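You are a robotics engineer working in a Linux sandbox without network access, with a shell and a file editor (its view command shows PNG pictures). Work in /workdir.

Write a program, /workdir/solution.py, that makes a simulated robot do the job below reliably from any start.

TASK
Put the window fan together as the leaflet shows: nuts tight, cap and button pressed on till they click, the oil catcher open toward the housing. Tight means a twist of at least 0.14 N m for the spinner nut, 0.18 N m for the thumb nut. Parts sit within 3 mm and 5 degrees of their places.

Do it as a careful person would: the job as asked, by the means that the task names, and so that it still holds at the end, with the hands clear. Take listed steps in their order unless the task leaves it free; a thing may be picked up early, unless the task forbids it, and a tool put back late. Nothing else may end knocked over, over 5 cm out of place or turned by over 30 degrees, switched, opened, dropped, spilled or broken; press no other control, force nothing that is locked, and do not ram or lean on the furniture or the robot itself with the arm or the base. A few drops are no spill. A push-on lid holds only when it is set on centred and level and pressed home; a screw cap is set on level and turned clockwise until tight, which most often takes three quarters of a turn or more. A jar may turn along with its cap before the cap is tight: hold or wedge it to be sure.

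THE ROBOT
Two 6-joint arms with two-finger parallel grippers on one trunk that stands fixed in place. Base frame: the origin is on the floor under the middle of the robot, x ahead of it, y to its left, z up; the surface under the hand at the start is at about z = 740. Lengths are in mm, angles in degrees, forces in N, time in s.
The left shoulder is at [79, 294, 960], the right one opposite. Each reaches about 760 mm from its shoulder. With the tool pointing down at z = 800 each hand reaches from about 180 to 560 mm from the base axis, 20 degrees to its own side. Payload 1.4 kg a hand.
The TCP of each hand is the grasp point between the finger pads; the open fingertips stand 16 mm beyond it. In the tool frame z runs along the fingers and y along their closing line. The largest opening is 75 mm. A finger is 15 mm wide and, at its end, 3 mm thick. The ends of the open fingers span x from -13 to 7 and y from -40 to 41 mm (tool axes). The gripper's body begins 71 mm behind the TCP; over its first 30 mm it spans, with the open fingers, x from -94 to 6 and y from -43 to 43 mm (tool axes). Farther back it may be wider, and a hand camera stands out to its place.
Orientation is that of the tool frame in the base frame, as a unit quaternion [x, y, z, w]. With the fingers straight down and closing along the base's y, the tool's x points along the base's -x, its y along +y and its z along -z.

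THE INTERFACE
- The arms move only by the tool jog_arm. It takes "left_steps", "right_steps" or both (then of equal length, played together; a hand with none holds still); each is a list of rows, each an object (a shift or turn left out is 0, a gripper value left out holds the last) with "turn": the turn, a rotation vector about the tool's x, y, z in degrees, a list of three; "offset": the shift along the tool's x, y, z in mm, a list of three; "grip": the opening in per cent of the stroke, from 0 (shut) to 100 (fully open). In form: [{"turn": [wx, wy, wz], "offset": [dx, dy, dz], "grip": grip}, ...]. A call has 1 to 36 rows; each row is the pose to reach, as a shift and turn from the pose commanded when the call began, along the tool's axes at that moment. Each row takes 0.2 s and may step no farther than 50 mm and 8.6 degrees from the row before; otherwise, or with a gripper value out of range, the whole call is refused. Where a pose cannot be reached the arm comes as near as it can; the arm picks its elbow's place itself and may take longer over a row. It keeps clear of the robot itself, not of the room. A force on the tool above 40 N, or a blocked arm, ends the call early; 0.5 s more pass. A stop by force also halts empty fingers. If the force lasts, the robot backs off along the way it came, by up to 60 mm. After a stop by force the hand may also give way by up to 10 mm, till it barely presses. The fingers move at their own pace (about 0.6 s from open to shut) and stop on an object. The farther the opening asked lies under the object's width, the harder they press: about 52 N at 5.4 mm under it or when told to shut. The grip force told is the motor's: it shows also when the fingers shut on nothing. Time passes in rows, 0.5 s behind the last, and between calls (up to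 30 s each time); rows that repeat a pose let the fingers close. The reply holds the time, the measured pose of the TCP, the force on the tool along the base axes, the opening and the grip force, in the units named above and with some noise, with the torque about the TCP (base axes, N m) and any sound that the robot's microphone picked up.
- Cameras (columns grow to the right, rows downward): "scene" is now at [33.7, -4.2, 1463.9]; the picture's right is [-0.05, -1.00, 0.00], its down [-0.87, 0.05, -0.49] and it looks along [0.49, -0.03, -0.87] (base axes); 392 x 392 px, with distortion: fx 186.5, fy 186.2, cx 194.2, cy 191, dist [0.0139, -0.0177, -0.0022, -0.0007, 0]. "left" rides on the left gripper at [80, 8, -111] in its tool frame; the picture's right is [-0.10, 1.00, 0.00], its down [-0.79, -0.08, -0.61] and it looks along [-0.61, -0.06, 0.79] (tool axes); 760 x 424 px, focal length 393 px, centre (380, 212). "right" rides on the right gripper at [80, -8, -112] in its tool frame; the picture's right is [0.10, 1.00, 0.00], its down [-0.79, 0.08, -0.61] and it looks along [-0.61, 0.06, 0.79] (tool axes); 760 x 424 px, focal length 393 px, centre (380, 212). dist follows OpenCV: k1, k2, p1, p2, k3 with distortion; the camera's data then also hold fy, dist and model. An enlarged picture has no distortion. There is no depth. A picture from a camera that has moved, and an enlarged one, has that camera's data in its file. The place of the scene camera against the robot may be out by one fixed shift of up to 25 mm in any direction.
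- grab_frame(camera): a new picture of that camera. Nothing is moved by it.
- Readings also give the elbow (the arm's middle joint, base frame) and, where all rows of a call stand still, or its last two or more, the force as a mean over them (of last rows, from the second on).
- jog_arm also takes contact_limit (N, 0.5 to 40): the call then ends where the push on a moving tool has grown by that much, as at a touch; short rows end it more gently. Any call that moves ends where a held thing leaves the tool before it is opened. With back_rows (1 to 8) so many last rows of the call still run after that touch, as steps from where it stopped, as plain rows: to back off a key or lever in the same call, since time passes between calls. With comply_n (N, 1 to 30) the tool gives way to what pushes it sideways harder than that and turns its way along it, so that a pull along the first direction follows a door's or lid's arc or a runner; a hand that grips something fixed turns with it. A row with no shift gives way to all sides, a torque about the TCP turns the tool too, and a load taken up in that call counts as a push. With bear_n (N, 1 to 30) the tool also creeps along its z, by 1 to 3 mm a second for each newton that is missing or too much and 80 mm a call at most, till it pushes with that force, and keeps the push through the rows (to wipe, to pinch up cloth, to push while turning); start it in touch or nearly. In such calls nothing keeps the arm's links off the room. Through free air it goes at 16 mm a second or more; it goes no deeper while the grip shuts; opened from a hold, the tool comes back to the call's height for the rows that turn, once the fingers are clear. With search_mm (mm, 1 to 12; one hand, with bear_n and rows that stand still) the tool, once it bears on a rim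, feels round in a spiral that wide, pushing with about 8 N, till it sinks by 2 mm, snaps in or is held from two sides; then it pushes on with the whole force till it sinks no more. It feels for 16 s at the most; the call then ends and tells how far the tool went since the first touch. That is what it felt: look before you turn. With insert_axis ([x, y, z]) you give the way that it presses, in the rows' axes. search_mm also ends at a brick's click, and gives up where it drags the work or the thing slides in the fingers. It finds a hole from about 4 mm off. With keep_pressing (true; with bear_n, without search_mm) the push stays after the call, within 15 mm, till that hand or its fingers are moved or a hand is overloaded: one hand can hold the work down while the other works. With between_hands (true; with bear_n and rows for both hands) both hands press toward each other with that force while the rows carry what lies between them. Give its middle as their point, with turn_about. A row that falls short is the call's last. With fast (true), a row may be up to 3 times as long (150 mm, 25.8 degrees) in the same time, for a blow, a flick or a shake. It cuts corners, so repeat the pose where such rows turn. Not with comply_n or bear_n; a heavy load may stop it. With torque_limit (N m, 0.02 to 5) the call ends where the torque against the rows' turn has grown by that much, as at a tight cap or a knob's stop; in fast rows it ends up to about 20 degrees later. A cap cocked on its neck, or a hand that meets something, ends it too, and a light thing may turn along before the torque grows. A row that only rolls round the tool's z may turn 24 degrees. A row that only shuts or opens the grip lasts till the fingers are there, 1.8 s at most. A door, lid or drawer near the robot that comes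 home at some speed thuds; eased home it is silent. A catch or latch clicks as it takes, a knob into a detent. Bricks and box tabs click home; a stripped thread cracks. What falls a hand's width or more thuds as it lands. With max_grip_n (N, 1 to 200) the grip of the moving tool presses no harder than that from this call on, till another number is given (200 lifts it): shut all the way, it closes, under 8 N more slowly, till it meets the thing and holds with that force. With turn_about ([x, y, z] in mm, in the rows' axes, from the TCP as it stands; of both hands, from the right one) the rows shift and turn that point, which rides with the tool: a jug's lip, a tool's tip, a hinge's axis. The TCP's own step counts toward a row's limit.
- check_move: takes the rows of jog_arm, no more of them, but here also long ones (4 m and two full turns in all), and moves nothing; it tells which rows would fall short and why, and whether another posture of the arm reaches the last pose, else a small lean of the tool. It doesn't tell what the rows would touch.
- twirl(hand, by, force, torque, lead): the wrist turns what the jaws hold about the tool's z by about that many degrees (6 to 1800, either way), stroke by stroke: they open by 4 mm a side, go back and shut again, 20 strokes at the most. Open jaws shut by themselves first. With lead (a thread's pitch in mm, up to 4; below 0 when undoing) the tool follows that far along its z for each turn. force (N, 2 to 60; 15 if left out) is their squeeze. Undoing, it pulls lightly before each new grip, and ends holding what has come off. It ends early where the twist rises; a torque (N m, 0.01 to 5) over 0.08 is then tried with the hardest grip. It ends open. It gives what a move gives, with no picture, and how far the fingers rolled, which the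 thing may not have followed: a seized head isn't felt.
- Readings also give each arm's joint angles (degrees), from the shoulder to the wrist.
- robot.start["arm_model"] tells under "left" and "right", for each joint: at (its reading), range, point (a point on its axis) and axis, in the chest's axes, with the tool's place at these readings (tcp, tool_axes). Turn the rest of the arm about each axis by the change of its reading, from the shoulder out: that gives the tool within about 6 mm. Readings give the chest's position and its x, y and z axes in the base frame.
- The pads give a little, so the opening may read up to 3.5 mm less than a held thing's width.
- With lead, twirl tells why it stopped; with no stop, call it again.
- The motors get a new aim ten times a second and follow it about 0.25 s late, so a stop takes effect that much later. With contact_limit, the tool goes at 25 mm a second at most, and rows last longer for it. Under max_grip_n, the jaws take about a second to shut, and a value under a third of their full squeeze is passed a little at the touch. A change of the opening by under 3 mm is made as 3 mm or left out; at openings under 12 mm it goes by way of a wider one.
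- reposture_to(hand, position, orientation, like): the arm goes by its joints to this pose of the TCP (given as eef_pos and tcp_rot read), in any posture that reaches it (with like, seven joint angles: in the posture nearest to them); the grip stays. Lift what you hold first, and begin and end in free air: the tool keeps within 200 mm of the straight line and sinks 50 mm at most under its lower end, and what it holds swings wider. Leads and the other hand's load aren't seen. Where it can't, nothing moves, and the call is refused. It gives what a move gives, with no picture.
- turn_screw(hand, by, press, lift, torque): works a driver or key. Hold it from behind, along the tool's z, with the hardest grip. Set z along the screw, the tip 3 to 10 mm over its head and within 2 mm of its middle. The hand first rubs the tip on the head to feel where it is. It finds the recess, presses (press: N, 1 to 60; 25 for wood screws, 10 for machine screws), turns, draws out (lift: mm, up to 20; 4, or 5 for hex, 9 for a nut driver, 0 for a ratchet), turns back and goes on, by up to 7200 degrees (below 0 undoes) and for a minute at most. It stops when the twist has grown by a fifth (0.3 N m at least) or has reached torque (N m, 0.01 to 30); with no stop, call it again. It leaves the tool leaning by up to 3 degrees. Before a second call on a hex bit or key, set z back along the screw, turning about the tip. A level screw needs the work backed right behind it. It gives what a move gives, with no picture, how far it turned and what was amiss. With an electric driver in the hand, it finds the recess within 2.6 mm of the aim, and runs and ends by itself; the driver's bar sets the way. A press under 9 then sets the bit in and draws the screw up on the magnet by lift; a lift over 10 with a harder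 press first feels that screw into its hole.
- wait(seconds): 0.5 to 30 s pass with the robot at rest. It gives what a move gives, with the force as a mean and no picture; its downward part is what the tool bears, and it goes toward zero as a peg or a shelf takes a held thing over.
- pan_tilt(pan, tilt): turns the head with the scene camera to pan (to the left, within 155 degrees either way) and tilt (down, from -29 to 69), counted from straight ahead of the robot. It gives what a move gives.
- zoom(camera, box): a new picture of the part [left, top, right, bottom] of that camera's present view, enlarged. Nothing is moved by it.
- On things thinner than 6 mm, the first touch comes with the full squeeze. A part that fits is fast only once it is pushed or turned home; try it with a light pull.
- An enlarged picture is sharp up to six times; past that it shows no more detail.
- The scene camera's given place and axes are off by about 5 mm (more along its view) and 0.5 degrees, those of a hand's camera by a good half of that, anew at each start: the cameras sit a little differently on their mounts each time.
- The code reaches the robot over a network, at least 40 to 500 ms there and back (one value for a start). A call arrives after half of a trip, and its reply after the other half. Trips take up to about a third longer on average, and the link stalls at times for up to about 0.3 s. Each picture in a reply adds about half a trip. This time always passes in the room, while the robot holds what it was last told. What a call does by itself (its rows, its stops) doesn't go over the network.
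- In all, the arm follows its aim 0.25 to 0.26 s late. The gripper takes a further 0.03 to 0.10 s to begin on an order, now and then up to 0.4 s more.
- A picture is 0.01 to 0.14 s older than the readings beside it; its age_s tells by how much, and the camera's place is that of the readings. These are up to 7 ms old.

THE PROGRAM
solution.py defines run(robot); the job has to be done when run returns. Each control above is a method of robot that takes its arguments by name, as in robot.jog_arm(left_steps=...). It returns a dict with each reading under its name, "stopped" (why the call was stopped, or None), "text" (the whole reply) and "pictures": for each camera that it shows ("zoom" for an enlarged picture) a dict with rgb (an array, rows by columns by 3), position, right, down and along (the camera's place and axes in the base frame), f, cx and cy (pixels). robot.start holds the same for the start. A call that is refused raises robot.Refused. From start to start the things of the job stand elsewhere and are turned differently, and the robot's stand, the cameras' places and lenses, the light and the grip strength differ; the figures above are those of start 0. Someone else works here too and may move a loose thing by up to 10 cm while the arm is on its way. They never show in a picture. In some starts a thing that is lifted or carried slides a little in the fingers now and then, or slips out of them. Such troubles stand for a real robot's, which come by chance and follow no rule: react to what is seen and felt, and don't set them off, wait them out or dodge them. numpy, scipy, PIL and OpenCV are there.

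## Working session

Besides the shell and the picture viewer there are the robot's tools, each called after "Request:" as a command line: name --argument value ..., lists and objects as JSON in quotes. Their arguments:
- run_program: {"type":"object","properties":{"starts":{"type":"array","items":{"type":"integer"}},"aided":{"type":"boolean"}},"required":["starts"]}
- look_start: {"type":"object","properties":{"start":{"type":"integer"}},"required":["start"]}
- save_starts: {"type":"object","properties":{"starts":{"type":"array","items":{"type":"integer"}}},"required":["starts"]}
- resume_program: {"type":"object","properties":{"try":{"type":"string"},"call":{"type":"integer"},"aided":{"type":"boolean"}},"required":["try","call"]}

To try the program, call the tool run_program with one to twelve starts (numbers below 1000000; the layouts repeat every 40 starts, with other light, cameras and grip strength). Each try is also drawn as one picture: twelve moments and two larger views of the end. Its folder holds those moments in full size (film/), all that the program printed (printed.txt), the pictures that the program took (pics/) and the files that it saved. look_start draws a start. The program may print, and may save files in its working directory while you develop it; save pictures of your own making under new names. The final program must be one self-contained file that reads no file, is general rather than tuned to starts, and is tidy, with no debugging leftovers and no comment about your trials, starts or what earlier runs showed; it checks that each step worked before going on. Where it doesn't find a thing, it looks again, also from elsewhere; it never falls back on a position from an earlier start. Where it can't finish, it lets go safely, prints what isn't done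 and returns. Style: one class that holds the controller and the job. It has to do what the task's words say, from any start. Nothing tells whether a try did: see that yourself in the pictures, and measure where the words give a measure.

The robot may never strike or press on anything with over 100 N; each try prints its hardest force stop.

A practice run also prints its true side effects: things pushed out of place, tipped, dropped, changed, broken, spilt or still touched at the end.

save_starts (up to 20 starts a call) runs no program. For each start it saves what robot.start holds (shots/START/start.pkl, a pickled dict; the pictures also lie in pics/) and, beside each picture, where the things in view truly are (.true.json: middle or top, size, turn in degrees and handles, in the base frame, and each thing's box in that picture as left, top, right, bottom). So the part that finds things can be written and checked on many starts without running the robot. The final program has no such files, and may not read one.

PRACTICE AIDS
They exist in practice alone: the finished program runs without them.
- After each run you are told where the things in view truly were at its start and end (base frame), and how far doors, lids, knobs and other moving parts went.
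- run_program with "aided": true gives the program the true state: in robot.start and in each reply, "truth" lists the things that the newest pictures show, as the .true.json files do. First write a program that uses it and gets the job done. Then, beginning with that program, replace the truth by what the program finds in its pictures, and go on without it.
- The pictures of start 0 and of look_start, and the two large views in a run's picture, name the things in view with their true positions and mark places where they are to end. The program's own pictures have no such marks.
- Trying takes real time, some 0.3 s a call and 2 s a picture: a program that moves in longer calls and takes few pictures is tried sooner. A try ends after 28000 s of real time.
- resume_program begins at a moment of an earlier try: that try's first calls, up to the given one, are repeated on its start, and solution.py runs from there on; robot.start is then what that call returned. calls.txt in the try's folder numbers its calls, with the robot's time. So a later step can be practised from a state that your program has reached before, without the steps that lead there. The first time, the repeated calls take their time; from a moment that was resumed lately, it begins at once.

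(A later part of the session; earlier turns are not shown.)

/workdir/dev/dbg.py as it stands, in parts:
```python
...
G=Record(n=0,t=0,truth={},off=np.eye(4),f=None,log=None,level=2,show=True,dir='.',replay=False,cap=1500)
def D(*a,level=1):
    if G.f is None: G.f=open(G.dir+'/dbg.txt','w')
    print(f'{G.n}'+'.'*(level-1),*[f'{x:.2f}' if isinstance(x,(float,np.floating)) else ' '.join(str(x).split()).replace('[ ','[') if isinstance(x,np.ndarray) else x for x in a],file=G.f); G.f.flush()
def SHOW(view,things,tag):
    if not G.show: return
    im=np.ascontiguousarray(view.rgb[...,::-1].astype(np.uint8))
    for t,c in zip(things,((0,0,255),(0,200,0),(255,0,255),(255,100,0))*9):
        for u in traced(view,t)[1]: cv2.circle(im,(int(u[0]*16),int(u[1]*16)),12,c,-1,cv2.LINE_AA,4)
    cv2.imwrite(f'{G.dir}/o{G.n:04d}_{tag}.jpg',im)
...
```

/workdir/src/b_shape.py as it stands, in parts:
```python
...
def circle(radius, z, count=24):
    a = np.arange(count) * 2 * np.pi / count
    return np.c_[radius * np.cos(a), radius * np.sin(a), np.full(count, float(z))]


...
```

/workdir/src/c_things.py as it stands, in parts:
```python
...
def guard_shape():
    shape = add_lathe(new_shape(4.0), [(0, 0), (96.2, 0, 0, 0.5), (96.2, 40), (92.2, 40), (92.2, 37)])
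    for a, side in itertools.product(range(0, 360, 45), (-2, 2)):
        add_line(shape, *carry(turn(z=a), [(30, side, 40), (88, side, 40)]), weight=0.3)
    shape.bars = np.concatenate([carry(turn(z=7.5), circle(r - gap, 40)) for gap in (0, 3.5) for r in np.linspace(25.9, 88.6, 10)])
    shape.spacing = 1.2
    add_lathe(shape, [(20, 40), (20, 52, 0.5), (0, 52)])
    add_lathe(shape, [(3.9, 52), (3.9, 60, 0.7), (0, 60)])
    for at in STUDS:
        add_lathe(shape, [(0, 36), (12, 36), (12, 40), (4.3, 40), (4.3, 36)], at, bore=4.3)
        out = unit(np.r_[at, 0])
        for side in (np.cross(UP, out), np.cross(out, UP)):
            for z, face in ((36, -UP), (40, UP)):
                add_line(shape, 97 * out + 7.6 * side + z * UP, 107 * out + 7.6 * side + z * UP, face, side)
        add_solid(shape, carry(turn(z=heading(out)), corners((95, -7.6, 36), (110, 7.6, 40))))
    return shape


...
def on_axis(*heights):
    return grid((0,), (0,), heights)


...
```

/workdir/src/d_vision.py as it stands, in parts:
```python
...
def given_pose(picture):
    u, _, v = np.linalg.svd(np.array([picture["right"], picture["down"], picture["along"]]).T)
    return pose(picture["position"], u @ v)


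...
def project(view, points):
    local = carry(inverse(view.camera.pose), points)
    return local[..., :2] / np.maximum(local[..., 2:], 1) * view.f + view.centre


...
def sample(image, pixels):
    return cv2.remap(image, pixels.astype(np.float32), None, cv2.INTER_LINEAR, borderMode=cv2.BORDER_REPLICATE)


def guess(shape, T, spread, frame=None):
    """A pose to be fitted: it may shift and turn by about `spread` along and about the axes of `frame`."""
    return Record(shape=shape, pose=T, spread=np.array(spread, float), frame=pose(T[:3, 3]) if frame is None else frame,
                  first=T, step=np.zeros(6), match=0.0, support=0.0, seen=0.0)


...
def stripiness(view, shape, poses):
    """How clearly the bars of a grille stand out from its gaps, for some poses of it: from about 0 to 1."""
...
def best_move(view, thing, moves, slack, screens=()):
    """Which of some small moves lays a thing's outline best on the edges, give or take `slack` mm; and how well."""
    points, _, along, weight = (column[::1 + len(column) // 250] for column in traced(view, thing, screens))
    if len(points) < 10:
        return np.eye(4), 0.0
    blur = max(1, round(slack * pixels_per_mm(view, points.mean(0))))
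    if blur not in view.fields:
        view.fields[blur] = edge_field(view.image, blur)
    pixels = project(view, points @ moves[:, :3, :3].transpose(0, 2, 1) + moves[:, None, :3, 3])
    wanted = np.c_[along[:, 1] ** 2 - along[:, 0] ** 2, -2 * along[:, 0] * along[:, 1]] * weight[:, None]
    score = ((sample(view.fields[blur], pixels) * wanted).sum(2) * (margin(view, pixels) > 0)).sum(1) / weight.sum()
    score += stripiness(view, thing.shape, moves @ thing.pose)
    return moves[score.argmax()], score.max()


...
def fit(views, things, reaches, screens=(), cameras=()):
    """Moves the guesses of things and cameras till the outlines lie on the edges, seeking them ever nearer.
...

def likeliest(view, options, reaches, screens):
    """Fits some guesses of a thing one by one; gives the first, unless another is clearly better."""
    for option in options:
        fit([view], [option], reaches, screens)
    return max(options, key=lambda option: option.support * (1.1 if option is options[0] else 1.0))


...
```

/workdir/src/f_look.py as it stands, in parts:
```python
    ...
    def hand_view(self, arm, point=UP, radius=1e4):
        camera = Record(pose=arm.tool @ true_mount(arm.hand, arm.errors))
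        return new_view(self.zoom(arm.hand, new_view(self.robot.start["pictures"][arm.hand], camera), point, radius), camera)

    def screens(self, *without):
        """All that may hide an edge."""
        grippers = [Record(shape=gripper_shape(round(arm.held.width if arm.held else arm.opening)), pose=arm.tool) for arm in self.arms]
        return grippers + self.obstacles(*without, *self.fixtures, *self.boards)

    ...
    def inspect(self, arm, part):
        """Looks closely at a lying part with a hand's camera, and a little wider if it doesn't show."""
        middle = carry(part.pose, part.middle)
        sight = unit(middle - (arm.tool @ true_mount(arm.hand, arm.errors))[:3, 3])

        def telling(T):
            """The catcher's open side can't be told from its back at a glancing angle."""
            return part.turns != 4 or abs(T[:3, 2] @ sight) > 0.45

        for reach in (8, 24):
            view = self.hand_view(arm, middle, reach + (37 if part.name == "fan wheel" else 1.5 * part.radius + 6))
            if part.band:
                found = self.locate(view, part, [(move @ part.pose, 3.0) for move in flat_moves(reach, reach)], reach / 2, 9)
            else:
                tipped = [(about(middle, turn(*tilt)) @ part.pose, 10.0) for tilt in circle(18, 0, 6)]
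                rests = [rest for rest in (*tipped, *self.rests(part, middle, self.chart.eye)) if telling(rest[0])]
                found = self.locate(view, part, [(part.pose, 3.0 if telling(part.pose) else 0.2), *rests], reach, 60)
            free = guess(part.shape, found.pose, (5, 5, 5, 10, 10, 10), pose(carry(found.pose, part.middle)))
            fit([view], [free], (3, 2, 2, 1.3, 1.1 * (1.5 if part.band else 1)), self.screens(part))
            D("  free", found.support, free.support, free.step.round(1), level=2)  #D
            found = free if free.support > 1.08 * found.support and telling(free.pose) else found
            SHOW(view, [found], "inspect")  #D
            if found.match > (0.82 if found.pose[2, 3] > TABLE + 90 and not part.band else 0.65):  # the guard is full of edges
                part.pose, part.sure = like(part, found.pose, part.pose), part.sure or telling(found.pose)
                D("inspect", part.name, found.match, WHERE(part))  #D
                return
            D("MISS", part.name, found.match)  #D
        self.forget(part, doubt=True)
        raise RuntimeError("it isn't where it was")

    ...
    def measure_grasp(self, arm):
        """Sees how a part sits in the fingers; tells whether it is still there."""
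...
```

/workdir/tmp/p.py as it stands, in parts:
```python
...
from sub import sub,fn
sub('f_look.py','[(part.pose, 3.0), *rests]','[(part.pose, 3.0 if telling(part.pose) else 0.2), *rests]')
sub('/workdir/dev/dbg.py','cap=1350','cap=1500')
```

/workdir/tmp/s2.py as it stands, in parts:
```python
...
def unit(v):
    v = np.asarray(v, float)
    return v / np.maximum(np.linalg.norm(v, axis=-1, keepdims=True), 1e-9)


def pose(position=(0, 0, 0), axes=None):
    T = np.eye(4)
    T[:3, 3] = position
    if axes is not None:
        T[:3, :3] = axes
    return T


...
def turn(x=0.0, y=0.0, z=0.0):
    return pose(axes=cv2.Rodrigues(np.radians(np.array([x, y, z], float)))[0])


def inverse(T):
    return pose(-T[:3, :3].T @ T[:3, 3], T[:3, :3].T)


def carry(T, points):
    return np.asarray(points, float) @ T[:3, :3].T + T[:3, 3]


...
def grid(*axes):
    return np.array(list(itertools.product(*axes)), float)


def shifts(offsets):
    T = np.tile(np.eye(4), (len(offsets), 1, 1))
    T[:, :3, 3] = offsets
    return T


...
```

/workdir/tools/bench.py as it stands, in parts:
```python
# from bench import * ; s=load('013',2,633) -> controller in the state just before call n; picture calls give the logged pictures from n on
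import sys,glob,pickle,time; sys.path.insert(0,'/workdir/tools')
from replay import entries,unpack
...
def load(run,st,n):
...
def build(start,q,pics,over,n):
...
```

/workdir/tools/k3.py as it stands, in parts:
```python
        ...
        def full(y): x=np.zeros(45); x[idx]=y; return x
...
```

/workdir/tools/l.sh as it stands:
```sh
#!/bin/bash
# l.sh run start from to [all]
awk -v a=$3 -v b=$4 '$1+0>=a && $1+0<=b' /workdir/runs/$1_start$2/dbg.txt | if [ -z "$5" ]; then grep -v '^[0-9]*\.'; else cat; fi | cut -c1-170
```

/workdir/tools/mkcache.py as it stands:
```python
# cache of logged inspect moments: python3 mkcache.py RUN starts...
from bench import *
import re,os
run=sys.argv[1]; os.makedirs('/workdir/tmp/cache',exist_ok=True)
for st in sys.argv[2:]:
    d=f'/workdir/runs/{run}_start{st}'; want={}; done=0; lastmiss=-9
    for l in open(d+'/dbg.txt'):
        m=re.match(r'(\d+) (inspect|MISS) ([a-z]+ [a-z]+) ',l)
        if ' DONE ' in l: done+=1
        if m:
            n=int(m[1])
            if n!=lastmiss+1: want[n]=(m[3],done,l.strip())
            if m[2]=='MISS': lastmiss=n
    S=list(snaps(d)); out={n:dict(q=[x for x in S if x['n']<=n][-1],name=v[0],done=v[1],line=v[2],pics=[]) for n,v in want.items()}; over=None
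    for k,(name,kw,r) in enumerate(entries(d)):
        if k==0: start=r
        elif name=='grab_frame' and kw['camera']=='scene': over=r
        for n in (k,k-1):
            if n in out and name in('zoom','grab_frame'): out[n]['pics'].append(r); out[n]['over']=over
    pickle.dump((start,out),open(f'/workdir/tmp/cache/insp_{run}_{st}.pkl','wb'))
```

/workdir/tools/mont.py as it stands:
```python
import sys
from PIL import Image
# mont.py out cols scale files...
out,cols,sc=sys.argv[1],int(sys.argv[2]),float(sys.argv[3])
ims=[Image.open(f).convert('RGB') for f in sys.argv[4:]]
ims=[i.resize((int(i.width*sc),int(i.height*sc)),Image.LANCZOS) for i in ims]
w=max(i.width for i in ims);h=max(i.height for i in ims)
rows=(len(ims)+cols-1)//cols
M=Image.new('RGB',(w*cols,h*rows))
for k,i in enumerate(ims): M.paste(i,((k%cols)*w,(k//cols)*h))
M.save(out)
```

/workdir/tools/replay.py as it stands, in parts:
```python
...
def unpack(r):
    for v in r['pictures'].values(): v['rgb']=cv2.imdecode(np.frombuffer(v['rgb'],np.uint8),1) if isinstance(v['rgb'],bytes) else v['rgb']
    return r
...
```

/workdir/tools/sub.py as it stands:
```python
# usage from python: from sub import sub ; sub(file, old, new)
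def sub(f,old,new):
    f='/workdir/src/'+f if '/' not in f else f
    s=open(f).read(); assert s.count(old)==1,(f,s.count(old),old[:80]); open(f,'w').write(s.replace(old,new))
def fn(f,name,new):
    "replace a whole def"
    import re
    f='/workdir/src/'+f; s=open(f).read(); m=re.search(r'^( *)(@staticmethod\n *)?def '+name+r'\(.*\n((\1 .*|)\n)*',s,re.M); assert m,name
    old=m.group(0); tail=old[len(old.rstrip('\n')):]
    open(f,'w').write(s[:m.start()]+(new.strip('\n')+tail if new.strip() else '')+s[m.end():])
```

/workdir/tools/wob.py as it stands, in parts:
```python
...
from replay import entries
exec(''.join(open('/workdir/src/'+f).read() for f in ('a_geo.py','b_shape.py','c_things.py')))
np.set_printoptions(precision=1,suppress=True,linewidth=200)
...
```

```bash
cd /workdir; python3 - <<'E'
import sys; sys.path.insert(0,'/workdir/tools')
from sub import *
sub('d_vision.py','''    score += stripiness(view, thing.shape, moves @ thing.pose)
''','')
sub('d_vision.py','''def likeliest(''','''def lock_on_bars(view, thing, screens):
    """Edges alone don't tell one ring of a grille from the next: gives the guess near this one in which its bars show."""
    if thing.shape.bars is None or stripiness(view, thing.shape, thing.pose[None]) > 0.55:
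        return thing
    frame = pose(carry(thing.pose, thing.shape.bars.mean(0)), view.camera.pose[:3, :3])
    moves = shifts(grid((0,), range(-4, 5), range(-10, 11)))[:, None] @ np.array([turn(x=tilt) for tilt in range(-16, 17)])
    poses = frame @ moves @ inverse(frame) @ thing.pose
    scores = np.array([stripiness(view, thing.shape, row) for row in poses])
    other = guess(thing.shape, poses[np.unravel_index(scores.argmax(), scores.shape)], (2, 2, 2, 2, 2, 2), thing.frame)
    fit([view], [other], (1.5, 1, 0.7), screens)
    return other if stripiness(view, thing.shape, other.pose[None]) > 0.5 else thing


def likeliest(''')
sub('d_vision.py',"return max(options, key=lambda option: option.support * (1.1 if option is options[0] else 1.0))","return lock_on_bars(view, max(options, key=lambda option: option.support * (1.1 if option is options[0] else 1.0)), screens)")
sub('f_look.py','''reach / 2, 9)
''','''reach / 2, 9)
                found = lock_on_bars(view, found, self.screens(part))
''')
E
cd tools; time OMP_NUM_THREADS=1 python3 t_guard.py '019_start2[56]'; cd ../runs/019_start26; python3 ../../tools/mont.py ../../tmp/m.png 2 0.8 o0763_inspect.jpg o0766_inspect.jpg
```

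```text
019_start25 i72 h25 s44 s37
019_start26 i10>73(502:5.0) h-5>68(508:12.4) s15>61(512:10.1) s-3>9(515:2.1) s11 s21 s19 s20 s12 s8 s13 i12>76(653:4.6) h13>66(660:5.3) s15>69(664:6.2) s15>69(666:6.2) s12>69(677:6.3) s10>71(685:6.1) s8>72(693:6.1) s16>72(705:5.9) s7>72(717:6.1) s-8>72(731:6.2) s-8>72(741:6.2) i6 i-2>10(766:2.5) i75 h66 s70 s69
real	0m28.478s
user	0m26.845s
sys	0m0.194s
```

View /workdir/tmp/m.png

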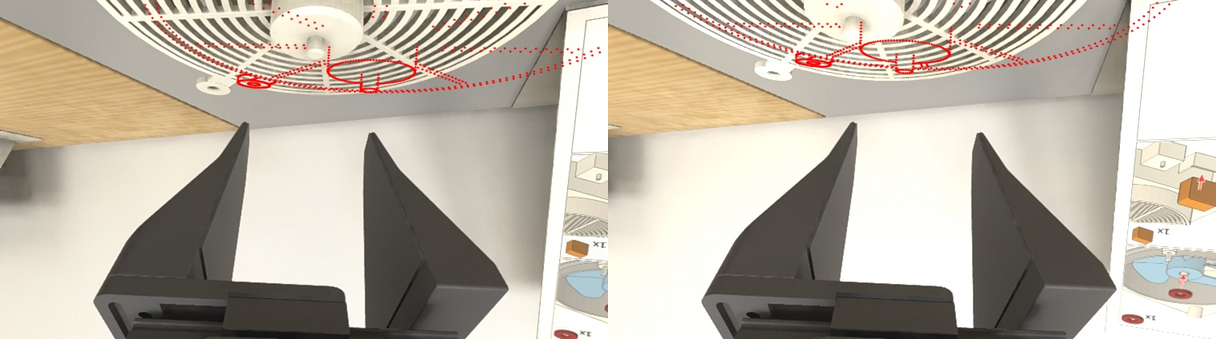

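```bash
cd /workdir; tools/l.sh 019 25 520 552 | cut -c1-130;  cd runs/019_start25; python3 ../../tools/mont.py ../../tmp/m.png 2 0.9 $(ls o052[1-9]* o053* | grep -v flat | head -4)
```

```text
520 watch 0.87 [ 456.3 -142.3 804.5] tilt 0 dir 168 yaw -93.3
520 found fan guard 0.18 [ 665.2 -533.3 780.1] tilt 5 dir -40 yaw 159.4
520 plan fan guard 10.30 direct 10.30 pick 5.44 place 1.67 True
520   way right [0. 0. 50.] 50 [-17. 69. 48. 22. 9. 7.] [10. 32. 101. 27. -44. -59.]
523 inspect fan guard 0.79 [ 668.8 -534.7 779.4] tilt 5 dir -54 yaw 159.5
528  gripped 38.40 [-0.1 -0.3 1.9 0. -0.2 0.3]
529   LIFT 0 3.25
532 held fan guard 0.66 [0.46 0.12 0.72 0.36 0.21 -0.46] 38.40
533 watch 0.86 [ 456.6 -142.1 804.5] tilt 0 dir 169 yaw -93.3
536  seat using 0.00 0 [0. -0. 0. 0.] part 0.67 [0.1 -0.1 0.4 -0.3 -0. 0.3]
538  seat using 0.00 0 [0. -0. 0. 0.] part 0.69 [0.5 -0. -0. 0. 0.4 0.1]
544   lower 12.38 16.50 [-0.4 -0.3 16.5 0.3 0.1 0.2] 
545   lower 7.38 11.61 [-0.5 1.1 11.6 0.1 -0. 0.2] 
546   lower -1.80 3.77 [-0.5 1.4 3.8 0.3 0. 0.2] 
547   lower -3.80 1.34 [-0.6 1.8 1.3 0.3 0.1 0.2] 
548   lower -5.80 1.12 [-0.6 1.7 1.1 0.3 0. 0.2] 
552  seat using 0.91 21 [-0.3 -0. -1.1 0.1] part 0.81 [-0.6 0.1 -2.2 -0. 0.5 -0.2]
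552  gap [0.8 0.6 -1.2] 0.33 
552 DONE fan guard  t 984.30
552 plan thumb nut 9.54 direct 9.54 pick 1.99 place 6.12 True
552   way right [0. 0. 11.] 30 [-14. 26. 135. -7. -2. -6.] [24. 60. 43. 55. -16. -32.]
```

View /workdir/tmp/m.png

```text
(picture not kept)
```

```bash
cd /workdir/tools; python3 - <<'E'
from bench import *
import io
G.show=False; G.f=io.StringIO()
for f in ['019_start25','019_start22','018_start15','019_start27']:
    start,out=pickle.load(open(f'/workdir/tmp/cache/guard_{f}.pkl','rb')); start=unpack(start)
    for n,c in out.items():
        if c['kind']!='held': continue
        s=build(start,c['q'],[unpack(p) for p in c['pics']],c['over'],n); part=s.parts[5]; arm=[a for a in s.arms if a.held][0]
        s.measure_grasp(arm); print(f,stripiness(s.hand_view(arm),part.shape,part.pose@shifts(on_axis(*np.arange(-1,0.6,0.2)))))
E
```

```text
019_start25 [0.38 0.45 0.49 0.51 0.39 0.25 0.16 0.08]
019_start22 [0.23 0.38 0.52 0.63 0.65 0.65 0.65 0.64]
018_start15 [0.05 0.2  0.38 0.52 0.61 0.63 0.63 0.6 ]
019_start27 [0.02 0.15 0.34 0.5  0.61 0.65 0.65 0.63]
```

```bash
cd /workdir; tools/l.sh 019 21 125 295 | grep -v -E "lower|jiggle" | cut -c1-150
```

```text
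129 watch 0.88 [ 456.3 -121. 804.5] tilt 0 dir 176 yaw -90.7
140 watch 0.88 [ 456.2 -121. 804.5] tilt 0 dir 174 yaw -90.7
140 plan brass spacer 18.57 direct inf pick 2.65 place 1.22 False
140   way left [0. 0. 8.] -60 [-32. 51. 85. 30. 26. 51.] [-51. 28. 129. 2. 19. 33.]
143 inspect brass spacer 0.99 [449.7 9. 750.5] tilt 90 dir -89 yaw -78.3
143 plan brass spacer 22.26 direct inf pick 3.27 place 1.22 False
143   way right [0. 0. 8.] -95 [45. 72. 42. 67. 6. -42.] [58. 44. 96. 41. 1. 17.]
150 inspect brass spacer 0.80 [448.5 12.6 749.7] tilt 111 dir -91 yaw -89.5
150 plan brass spacer 22.70 direct inf pick 4.09 place 1.22 False
150   way right [0. 0. 8.] -110 [44. 66. 52. 58. 1. -41.] [46. 39. 113. 25. -18. 96.]
153 MISS brass spacer 0.49
154 inspect brass spacer 0.85 [432.2 14.6 749.7] tilt 121 dir -90 yaw -89.9
154 plan brass spacer 24.65 direct inf pick 2.91 place 1.22 False
154   way right [0. 0. 8.] -125 [47. 69. 49. 63. 5. -39.] [56. 65. 65. 72. -2. 14.]
156 MISS brass spacer 0.61
157 inspect brass spacer 0.80 [447.7 10.7 749.5] tilt 110 dir -90 yaw -89.6
157 TROUBLE it isn't clear how it lies
159 plan brass spacer 24.47 direct inf pick 4.63 place 1.22 False
159   way right [0. 0. 8.] -115 [46. 74. 39. 68. 6. -40.] [46. 39. 113. 25. -18. 96.]
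163 inspect brass spacer 0.93 [449. 9.7 749.8] tilt 90 dir 91 yaw 162.3
163 plan brass spacer 19.24 direct inf pick 3.38 place 1.22 False
163   way left [0. 0. 10.] -65 [-33. 54. 79. 37. 21. 51.] [-52. 30. 125. 8. 15. 33.]
168 inspect brass spacer 0.99 [449.5 9. 750.2] tilt 90 dir -89 yaw 5.7
168 plan brass spacer 22.53 direct inf pick 3.68 place 1.22 False
168   way right [0. 0. 8.] -95 [45. 74. 39. 68. 5. -42.] [60. 49. 87. 46. 1. 19.]
174 inspect brass spacer 0.84 [448.7 12.1 749.8] tilt 111 dir -91 yaw -87.3
174 plan brass spacer 24.24 direct inf pick 4.60 place 1.22 False
174   way right [0. 0. 8.] -110 [44. 67. 51. 59. 0. -42.] [46. 39. 113. 25. -18. 96.]
177 inspect brass spacer 0.73 [457. 18.4 749.6] tilt 121 dir -77 yaw -87.1
177 TROUBLE it isn't clear how it lies
179 plan brass spacer inf direct inf pick inf place 1.22 True
179 TROUBLE no hand can take it as it lies
192 watch 0.88 [ 456.2 -121. 804.5] tilt 0 dir 173 yaw -90.7
192 look left 3.32 [-23. 36. 92. 42. 24. 12.]
195 inspect brass spacer 0.99 [449.9 8.7 750.9] tilt 90 dir -89 yaw 91.1
195 plan brass spacer 22.27 direct inf pick 3.12 place 1.22 False
195   way right [0. 0. 8.] -95 [45. 72. 42. 67. 6. -42.] [58. 44. 96. 41. 1. 17.]
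202 inspect brass spacer 0.83 [448.7 12.8 750.4] tilt 111 dir -91 yaw -89.3
202 plan brass spacer 22.57 direct inf pick 3.31 place 1.22 False
202   way right [0. 0. 8.] -110 [44. 66. 53. 58. 1. -41.] [46. 39. 113. 25. -18. 96.]
205 inspect brass spacer 0.66 [454.8 22.5 750.6] tilt 119 dir -91 yaw -89.6
212  gripped 0.00 [-2. -0. -4. -0.2 -0.2 -0. ]
212 TROUBLE the fingers missed it
225 watch 0.88 [ 456.2 -121. 804.5] tilt 0 dir 172 yaw -90.7
225 found brass spacer 0.15 [448.7 5.3 751. ] tilt 90 dir 90 yaw -89.8
225 look left 3.30 [-23. 36. 91. 42. 24. 12.]
228 inspect brass spacer 1.00 [450.1 5. 750.9] tilt 90 dir -89 yaw 89.9
228 plan brass spacer 23.03 direct inf pick 3.66 place 1.22 False
228   way left [0. 0. 8.] 125 [-31. 51. 87. 25. 30. 51.] [-50. 28. 133. -6. 22. 32.]
231 inspect brass spacer 1.00 [449.5 5.1 750.2] tilt 90 dir -90 yaw -88.8
235  gripped 20.50 [0.2 -0.4 1.6 0.3 0.1 0.1]
237 held brass spacer 0.99 [0.27 0.02 -0.33 0.02 -0.05 0. ] 20.50
242 plan brass spacer 16.09 direct inf pick 1.74 place 1.22 False
242   way right [0. 0. 10.] -35 [45. 29. 154. -51. -33. -25.] [53. 63. 69. 68. -7. 25.]
249 inspect brass spacer 0.97 [258.1 2. 749.8] tilt 90 dir 90 yaw 174.2
249 plan brass spacer 16.79 direct inf pick 1.84 place 1.22 False
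249   way right [0. 0. 12.] 65 [68. 64. 67. 69. 11. -17.] [43. 28. 148. -37. -42. -37.]
252 inspect brass spacer 0.77 [262.9 0.3 749.6] tilt 90 dir 90 yaw -163.8
256  gripped 20.20 [1.9 0.1 0.9 -0.1 0.4 -0. ]
258 held brass spacer 0.92 [-0.59 0.04 -2.2 -0.06 -0.16 -0.58] 20.20
264 plan brass spacer 3.82 direct 3.82 pick 1.99 place 1.22 True
264   way right [0. 0. 10.] 10 [64. 38. 106. 32. 2. -32.] [25. 46. 86. 36. -1. -10.]
267 inspect brass spacer 1.00 [256.3 -2.2 745.9] tilt 0 dir -45 yaw 100.3
267 plan brass spacer 3.53 direct 3.53 pick 1.74 place 1.22 True
267   way right [0. 0. 10.] 0 [60. 40. 103. 34. 2. 4.] [30. 45. 87. 45. 2. -85.]
269 inspect brass spacer 0.98 [256.4 -1.8 746.1] tilt 0 dir -4 yaw 100.3
272  gripped 20.80 [-0. -0. -0.2 -0.1 0.1 0.1]
274 held brass spacer 0.95 [-0.25 0.04 0.35 -0.04 -0.11 0.03] 20.80
275 watch 0.41 [ 456.2 -121. 804.5] tilt 0 dir 172 yaw -90.7
279  seat using 0.80 492 [-0.8 1.9 -0.8 0.3] part 0.94 [-0. -0. -0. 0.2 0.1 -0.1]
282  seat using 0.77 459 [0.2 0.8 -0.2 0.2] part 0.95 [-0. 0. 0. -0.2 -0. 0.1]
295  seat using 0.83 303 [0.3 -1.1 0.5 0.1] part 0.94 [-0.8 0.4 0.1 -0.1 -0.2 -0. ]
295  gap [0.3 0.4 -0.3] 0.16 
295 DONE brass spacer  t 699.50
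295 plan grease ring 5.27 direct 5.27 pick 2.15 place 1.24 True
295   way left [0. -78.1 48. ] -10 [-14. 63. 53. 65. -9. 104.] [-49. 59. 55. 65. -9. 110.]
```

```bash
cd /workdir/runs/019_start21; ../../tools/l.sh 019 21 150 150 all;  python3 ../../tools/mont.py ../../tmp/m.png 3 0.6 o0143_inspect.jpg o0150_inspect.jpg o0154_inspect.jpg o0163_inspect.jpg o0252_inspect.jpg o0275_flat.jpg
```

```text
150.   options 111/-91:44,0.80 111/-91:44,0.80 111/-91:44,0.80
150.   free 44.24 44.22 [-0. 0.1 -0.3 -0. -0. 0. ]
150 inspect brass spacer 0.80 [448.5 12.6 749.7] tilt 111 dir -91 yaw -89.5
150 plan brass spacer 22.70 direct inf pick 4.09 place 1.22 False
150   way right [0. 0. 8.] -110 [44. 66. 52. 58. 1. -41.] [46. 39. 113. 25. -18. 96.]
```

View /workdir/tmp/m.png

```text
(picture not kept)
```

```bash
cd /workdir; python3 - <<'E'
import sys; sys.path.insert(0,'/workdir/tools')
from sub import *
sub('f_look.py','''            SHOW(view, [found], "inspect")  #D
''','''            if part.sure and not part.band:
                kept = guess(part.shape, part.pose, (4, 4, 1.5, 3, 3, 5), pose(middle))
                fit([view], [kept], (4, 2.5, 2, 1.3, 1.1), self.screens(part))
                found = kept if kept.match > found.match + 0.04 else found
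            SHOW(view, [found], "inspect")  #D
            if part.shape.bars is not None and stripiness(view, part.shape, found.pose[None]) < 0.3:
                D("MISS", part.name, found.match)  #D
                continue
''')
sub('c_things.py',"circle(r - gap, 40)","circle(r - gap, 39.9)")
E
ls tmp/cache | grep insp | tr '\n' ' '; cd tools; (python3 mkcache.py 019 20 21 22 23 24 & python3 mkcache.py 019 25 26 27 28 29 & wait);  (OMP_NUM_THREADS=1 timeout 500 python3 t_insp.py '019_2[0-3]' > ../tmp/a.txt & OMP_NUM_THREADS=1 timeout 500 python3 t_insp.py '019_2[4-9]' > ../tmp/b.txt & wait); cut -c1-200 ../tmp/a.txt ../tmp/b.txt
```

```text
insp_016_0.pkl insp_016_1.pkl insp_016_13.pkl insp_016_15.pkl insp_016_2.pkl insp_016_5.pkl insp_016_8.pkl insp_017_10.pkl insp_017_11.pkl insp_017_15.pkl insp_017_17.pkl insp_017_3.pkl insp_017_4.pkl insp_017_6.pkl insp_017_7.pkl insp_017_9.pkl 019_21:177 OK options 121/-77:11,0.73 134/-98:11,0.64 91/-89:9,0.47 // free 10.90 11.55 [-0.1 0.6 -1. 0.1 0. 0. ] // inspect brass spacer 0.73 [457. 18.4 749.6] tilt 121 dir -77 yaw -87.1
019_21:205 OK options 119/-91:32,0.66 119/-91:14,0.51 131/-81:7,0.62 // free 31.68 30.81 [-0.1 0.4 -0.7 0.1 -0. 0. ] // inspect brass spacer 0.66 [454.8 22.5 750.6] tilt 119 dir -91 yaw -89.6
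019_21:252 OK options 90/90:33,0.77 90/90:32,0.76 90/90:32,0.76 // free 32.78 33.47 [-0. 0. -0.3 -0. -0. -0.1] // inspect brass spacer 0.77 [262.9 0.3 749.6] tilt 90 dir 90 yaw -163.8
019_22:152 OK options 5/31:60,0.76 6/32:59,0.76 6/32:59,0.75 // free 60.41 60.80 [-0.3 -0.2 0.2 0.1 0. -0. ] // inspect grease ring 0.76 [720.6 270.8 775.7] tilt 5 dir 31 yaw -6.3
019_22:703 OK options 97/132:41,0.75 92/132:43,0.70 87/-46:31,0.84 // free 41.46 53.58 [-1.9 2.3 2.7 -0.7 0.1 -1.2] // inspect oil catcher 0.79 [393.6 284.5 771. ] tilt 97 dir 131 yaw 42.5
019_22:706 OK options 96/129:48,0.79 98/130:48,0.77 96/128:42,0.77 // free 48.15 50.44 [0.2 0.2 0.1 0.4 -0.5 0.3] // inspect oil catcher 0.79 [395.2 280.7 765.8] tilt 96 dir 129 yaw 39.9
brass spacer 22 [0.91 0.39] [0.66 0.27]
grease ring 4 [0.87 0.22] [0.76 0.19]
fan wheel 4 [0.99 0.17] [0.98 0.15]
red washer 4 [0.96 0.16] [0.94 0.14]
spinner nut 4 [0.92 0.39] [0.91 0.3 ]
fan guard 4 [0.87 0.24] [0.84 0.22]
thumb nut 10 [0.97 0.42] [0.93 0.35]
guard cap 5 [0.98 0.33] [0.96 0.3 ]
oil catcher 10 [0.86 0.41] [0.79 0.28]
speed button 4 [0.93 0.4 ] [0.88 0.34]
019_24:751 OK options 89/-152:43,0.77 89/-150:44,0.75 90/-151:43,0.74 // free 42.67 42.83 [-0.5 0.9 -0. 1.6 1.1 1.4] // inspect oil catcher 0.77 [544.7 299.9 774.3] tilt 89 dir -152 yaw 118.3
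019_25:523 OK options 5/-54:286,0.79 5/-54:286,0.79 5/-54:285,0.79 // free 286.12 286.02 [0. -0. -0. -0. -0. -0.] // inspect fan guard 0.79 [ 668.8 -534.7 779.4] tilt 5 dir -54 yaw 159.5
019_26:762 FAIL options 11/-28:84,0.67 8/-30:53,0.62 7/-26:52,0.61 // free 84.19 89.43 [-0.4 0.1 0.1 -0.2 0.5 -0.9] // MISS fan guard 0.67
019_26:766 FAIL options 14/-25:66,0.71 12/-21:70,0.62 12/-27:60,0.69 // free 66.31 66.03 [0.9 -0.5 -0.3 -0.1 0.3 -0.1] // MISS fan guard 0.71
019_26:1148 OK options 88/-122:57,0.76 89/-122:56,0.76 89/58:45,0.96 // free 56.76 53.47 [-0.1 -0.2 0.2 0.1 -0. 0.1] // inspect oil catcher 0.76 [395.3 180.6 765.5] tilt 88 dir -122 yaw 147.8
019_27:242 FAIL options 5/-19:10,0.57 5/-19:10,0.56 4/-1:5,0.52 // free 10.39 10.25 [-0.1 0.1 0. 0.5 0.3 -0. ] // MISS fan wheel 0.57
019_28:179 FAIL options 2/96:3,0.43 3/-49:-1,0.32 1/-119:-8,0.31 // free 3.22 4.00 [0.8 -0.4 0.4 -1.7 -3.7 0.3] // MISS fan wheel 0.40
019_28:791 OK options 87/148:42,0.76 87/148:42,0.75 91/-32:30,0.95 // free 41.62 41.77 [0. -0. -0.1 0.1 -0.1 0.1] // inspect oil catcher 0.76 [506.9 276.4 774.6] tilt 87 dir 148 yaw 58.3
019_29:212 FAIL options 3/-136:-3,0.29 2/-118:-8,0.25 2/-62:-8,0.23 // free -2.73 1.83 [-0.2 -0.3 7. -4.5 3.4 -0.1] // MISS fan wheel 0.36
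019_29:863 OK options 1/-147:53,0.79 1/-141:53,0.79 1/-150:54,0.78 // free 53.32 55.47 [-0.1 -0. 0.1 0.1 -0.1 -0. ] // inspect oil catcher 0.79 [488.1 476.5 754.8] tilt 1 dir -147 yaw 155.7
brass spacer 6 [0.99 0.32] [0.99 0.3 ]
grease ring 6 [0.88 0.21] [0.81 0.2 ]
fan wheel 12 [0.85 0.2 ] [0.36 0.15]
red washer 6 [0.98 0.15] [0.93 0.15]
spinner nut 8 [0.92 0.42] [0.87 0.3 ]
fan guard 10 [0.81 0.39] [0.67 0.22]
thumb nut 13 [0.96 0.42] [0.94 0.36]
guard cap 7 [0.98 0.32] [0.91 0.28]
oil catcher 20 [0.87 0.38] [0.76 0.18]
speed button 6 [0.94 0.38] [0.92 0.34]
```

```bash
cd /workdir; for a in "27 236 262" "28 176 200" "29 209 235" "26 1145 1156" "28 783 810"; do echo == $a; tools/l.sh 019 $a all | grep -E "found fan wheel|inspect|MISS|options.*/-?[0-9]+:[3-9][0-9]" | cut -c1-130; done; for s in 27 28 29; do grep "found fan wheel" runs/019_start$s/dbg.txt | cut -c1-90 | head -3; done; python3 tools/mont.py tmp/m.png 3 0.6 runs/019_start27/o0242_inspect.jpg runs/019_start28/o0179_inspect.jpg runs/019_start29/o0212_inspect.jpg runs/019_start26/o1148_inspect.jpg runs/019_start28/o0791_inspect.jpg runs/019_start22/o0703_inspect.jpg
```

```text
== 27 236 262
242 MISS fan wheel 0.59
243 MISS fan wheel 0.57
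256. found fan wheel 0.64 [610.6 76.2 765. ] tilt 1 dir 83 yaw -0.0
259.   options 0/-100:49,0.99 0/-84:49,0.99 0/-102:49,0.99
259 inspect fan wheel 0.99 [610.6 75.7 765. ] tilt 0 dir -100 yaw -0.0
262.   options 0/-138:49,1.00 0/-138:49,1.00 0/-142:49,1.00
262 inspect fan wheel 1.00 [612.2 74.9 765.4] tilt 0 dir -138 yaw -0.0
== 28 176 200
179 MISS fan wheel 0.30
180 MISS fan wheel 0.40
193. found fan wheel 0.60 [590.6 165.8 764.9] tilt 1 dir 46 yaw -0.0
196.   options 0/-125:48,0.97 0/-130:48,0.97 0/-130:48,0.97
196 inspect fan wheel 0.97 [592.7 167.3 766.4] tilt 0 dir -125 yaw 0.0
200.   options 0/-116:55,0.97 0/-122:55,0.97 0/-106:55,0.97
200 inspect fan wheel 0.97 [592.3 166.5 766.3] tilt 0 dir -116 yaw 0.0
== 29 209 235
212 MISS fan wheel 0.35
213 MISS fan wheel 0.36
226. found fan wheel 0.57 [571.6 258.5 765. ] tilt 0 dir -107 yaw -0.0
229.   options 0/-80:44,0.94 0/-84:44,0.94 0/-87:44,0.94
229 inspect fan wheel 0.94 [571.4 259.7 765.6] tilt 0 dir -80 yaw 0.0
232.   options 0/-132:60,0.99 0/-119:60,0.99 0/-139:60,0.99
232 inspect fan wheel 0.99 [572.3 258.4 765.6] tilt 0 dir -132 yaw -0.0
== 26 1145 1156
1148.   options 88/-122:57,0.76 89/-122:57,0.76 89/58:45,0.96
1148 inspect oil catcher 0.76 [395.3 180.6 765.5] tilt 88 dir -122 yaw 147.8
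1153.   options 88/-122:41,1.00 180/24:9,0.47 0/4:0,0.30
1153 inspect oil catcher 1.00 [396.2 181. 764.8] tilt 88 dir -122 yaw 147.8
== 28 783 810
788.   options 90/-32:37,0.83 89/148:35,0.60 89/148:35,0.59
788 inspect oil catcher 0.83 [505.2 276.3 778.2] tilt 90 dir -32 yaw -121.9
791.   options 87/148:42,0.75 87/148:42,0.75 91/-32:31,0.89
791 inspect oil catcher 0.75 [506.9 276.4 774.6] tilt 87 dir 148 yaw 58.3
793.   options 91/-32:33,0.99 91/-32:33,0.99 87/148:42,0.75
793 inspect oil catcher 0.99 [506.3 276.8 776.5] tilt 91 dir -32 yaw -121.8
795.   options 91/-32:33,0.98 91/-32:33,0.95 91/-32:33,0.95
795 inspect oil catcher 0.98 [506.2 276.7 776.7] tilt 91 dir -32 yaw -121.9
18. found fan wheel 0.61 [534.5 87.1 765.1] tilt 0 dir 112 yaw 0.0
93. found fan wheel 0.92 [534.7 87. 765.1] tilt 1 dir 110 yaw 0.0
123. found fan wheel 0.92 [534.7 86.9 765.1] tilt 1 dir 111 yaw 0.0
20. found fan wheel 0.62 [517.1 122.4 765. ] tilt 1 dir 57 yaw -0.0
89. found fan wheel 0.90 [517.1 122.5 765. ] tilt 1 dir 49 yaw -0.0
193. found fan wheel 0.60 [590.6 165.8 764.9] tilt 1 dir 46 yaw -0.0
20. found fan wheel 0.57 [482.2 231.3 765.1] tilt 0 dir -111 yaw -0.0
92. found fan wheel 0.87 [482.1 231.3 765.1] tilt 0 dir -132 yaw -0.0
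122. found fan wheel 0.87 [482.1 231.3 765.1] tilt 0 dir -123 yaw -0.0
```

View /workdir/tmp/m.png

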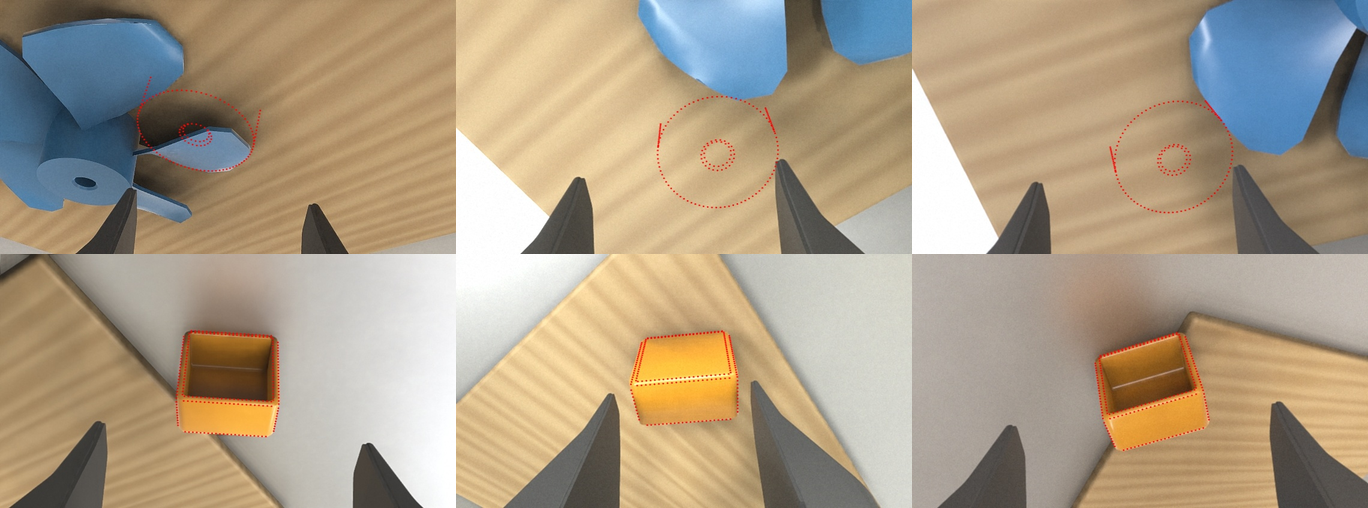

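```bash
cd /workdir/tools; (python3 mkcache.py 018 12 14 16 18 15 19 & python3 mkcache.py 018 42 47 50 41 48 53 & wait); cat > t_open.py <<'E'
from bench import *
import re,io
G.show=False; G.f=io.StringIO(); rows=[]
for f in sorted(glob.glob(f'/workdir/tmp/cache/insp_*.pkl')):
    start,out=pickle.load(open(f,'rb')); start=unpack(start)
    for n,c in out.items():
        if c['name']!='oil catcher': continue
        s=build(start,c['q'],[unpack(p) for p in c['pics'][:1]],c['over'],n); part=s.P['catcher']
        p0=list(unpack(c['pics'][0])['pictures'].values())[0]['position']; arm=min(s.arms,key=lambda a:np.linalg.norm(a.tool[:3,3]-p0))
        try: s.inspect(arm,part)
        except RuntimeError: continue
        v=s.hand_view(arm); cos=unit(carry(inverse(part.pose),v.camera.pose[:3,3])-part.middle)[2]
        xs=np.arange(-30,30,0.5); P=np.dstack([*np.meshgrid(xs,xs),np.full((120,120),26*(cos>0))])
        rows.append((f"{f.split('insp_0')[1][:-4]}:{n}",cos,sample(v.rgb,project(v,carry(part.pose,P)))))
pickle.dump(rows,open('/workdir/tmp/open.pkl','wb'))
ims=[]
for tag,cos,im in sorted(rows,key=lambda r:r[1]):
    if abs(cos)<0.45: continue
    im=np.ascontiguousarray(im[...,::-1].astype(np.uint8)); cv2.putText(im,f'{tag} {cos:.2f}',(0,9),0,0.36,(255,0,0)); ims.append(im)
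ims+=[ims[0]*0]*(-len(ims)%11); cv2.imwrite('/workdir/tmp/m.png',np.vstack([np.hstack(ims[k:k+11]) for k in range(0,len(ims),11)]))
E
python3 t_open.py
```

```text
(no output)
```

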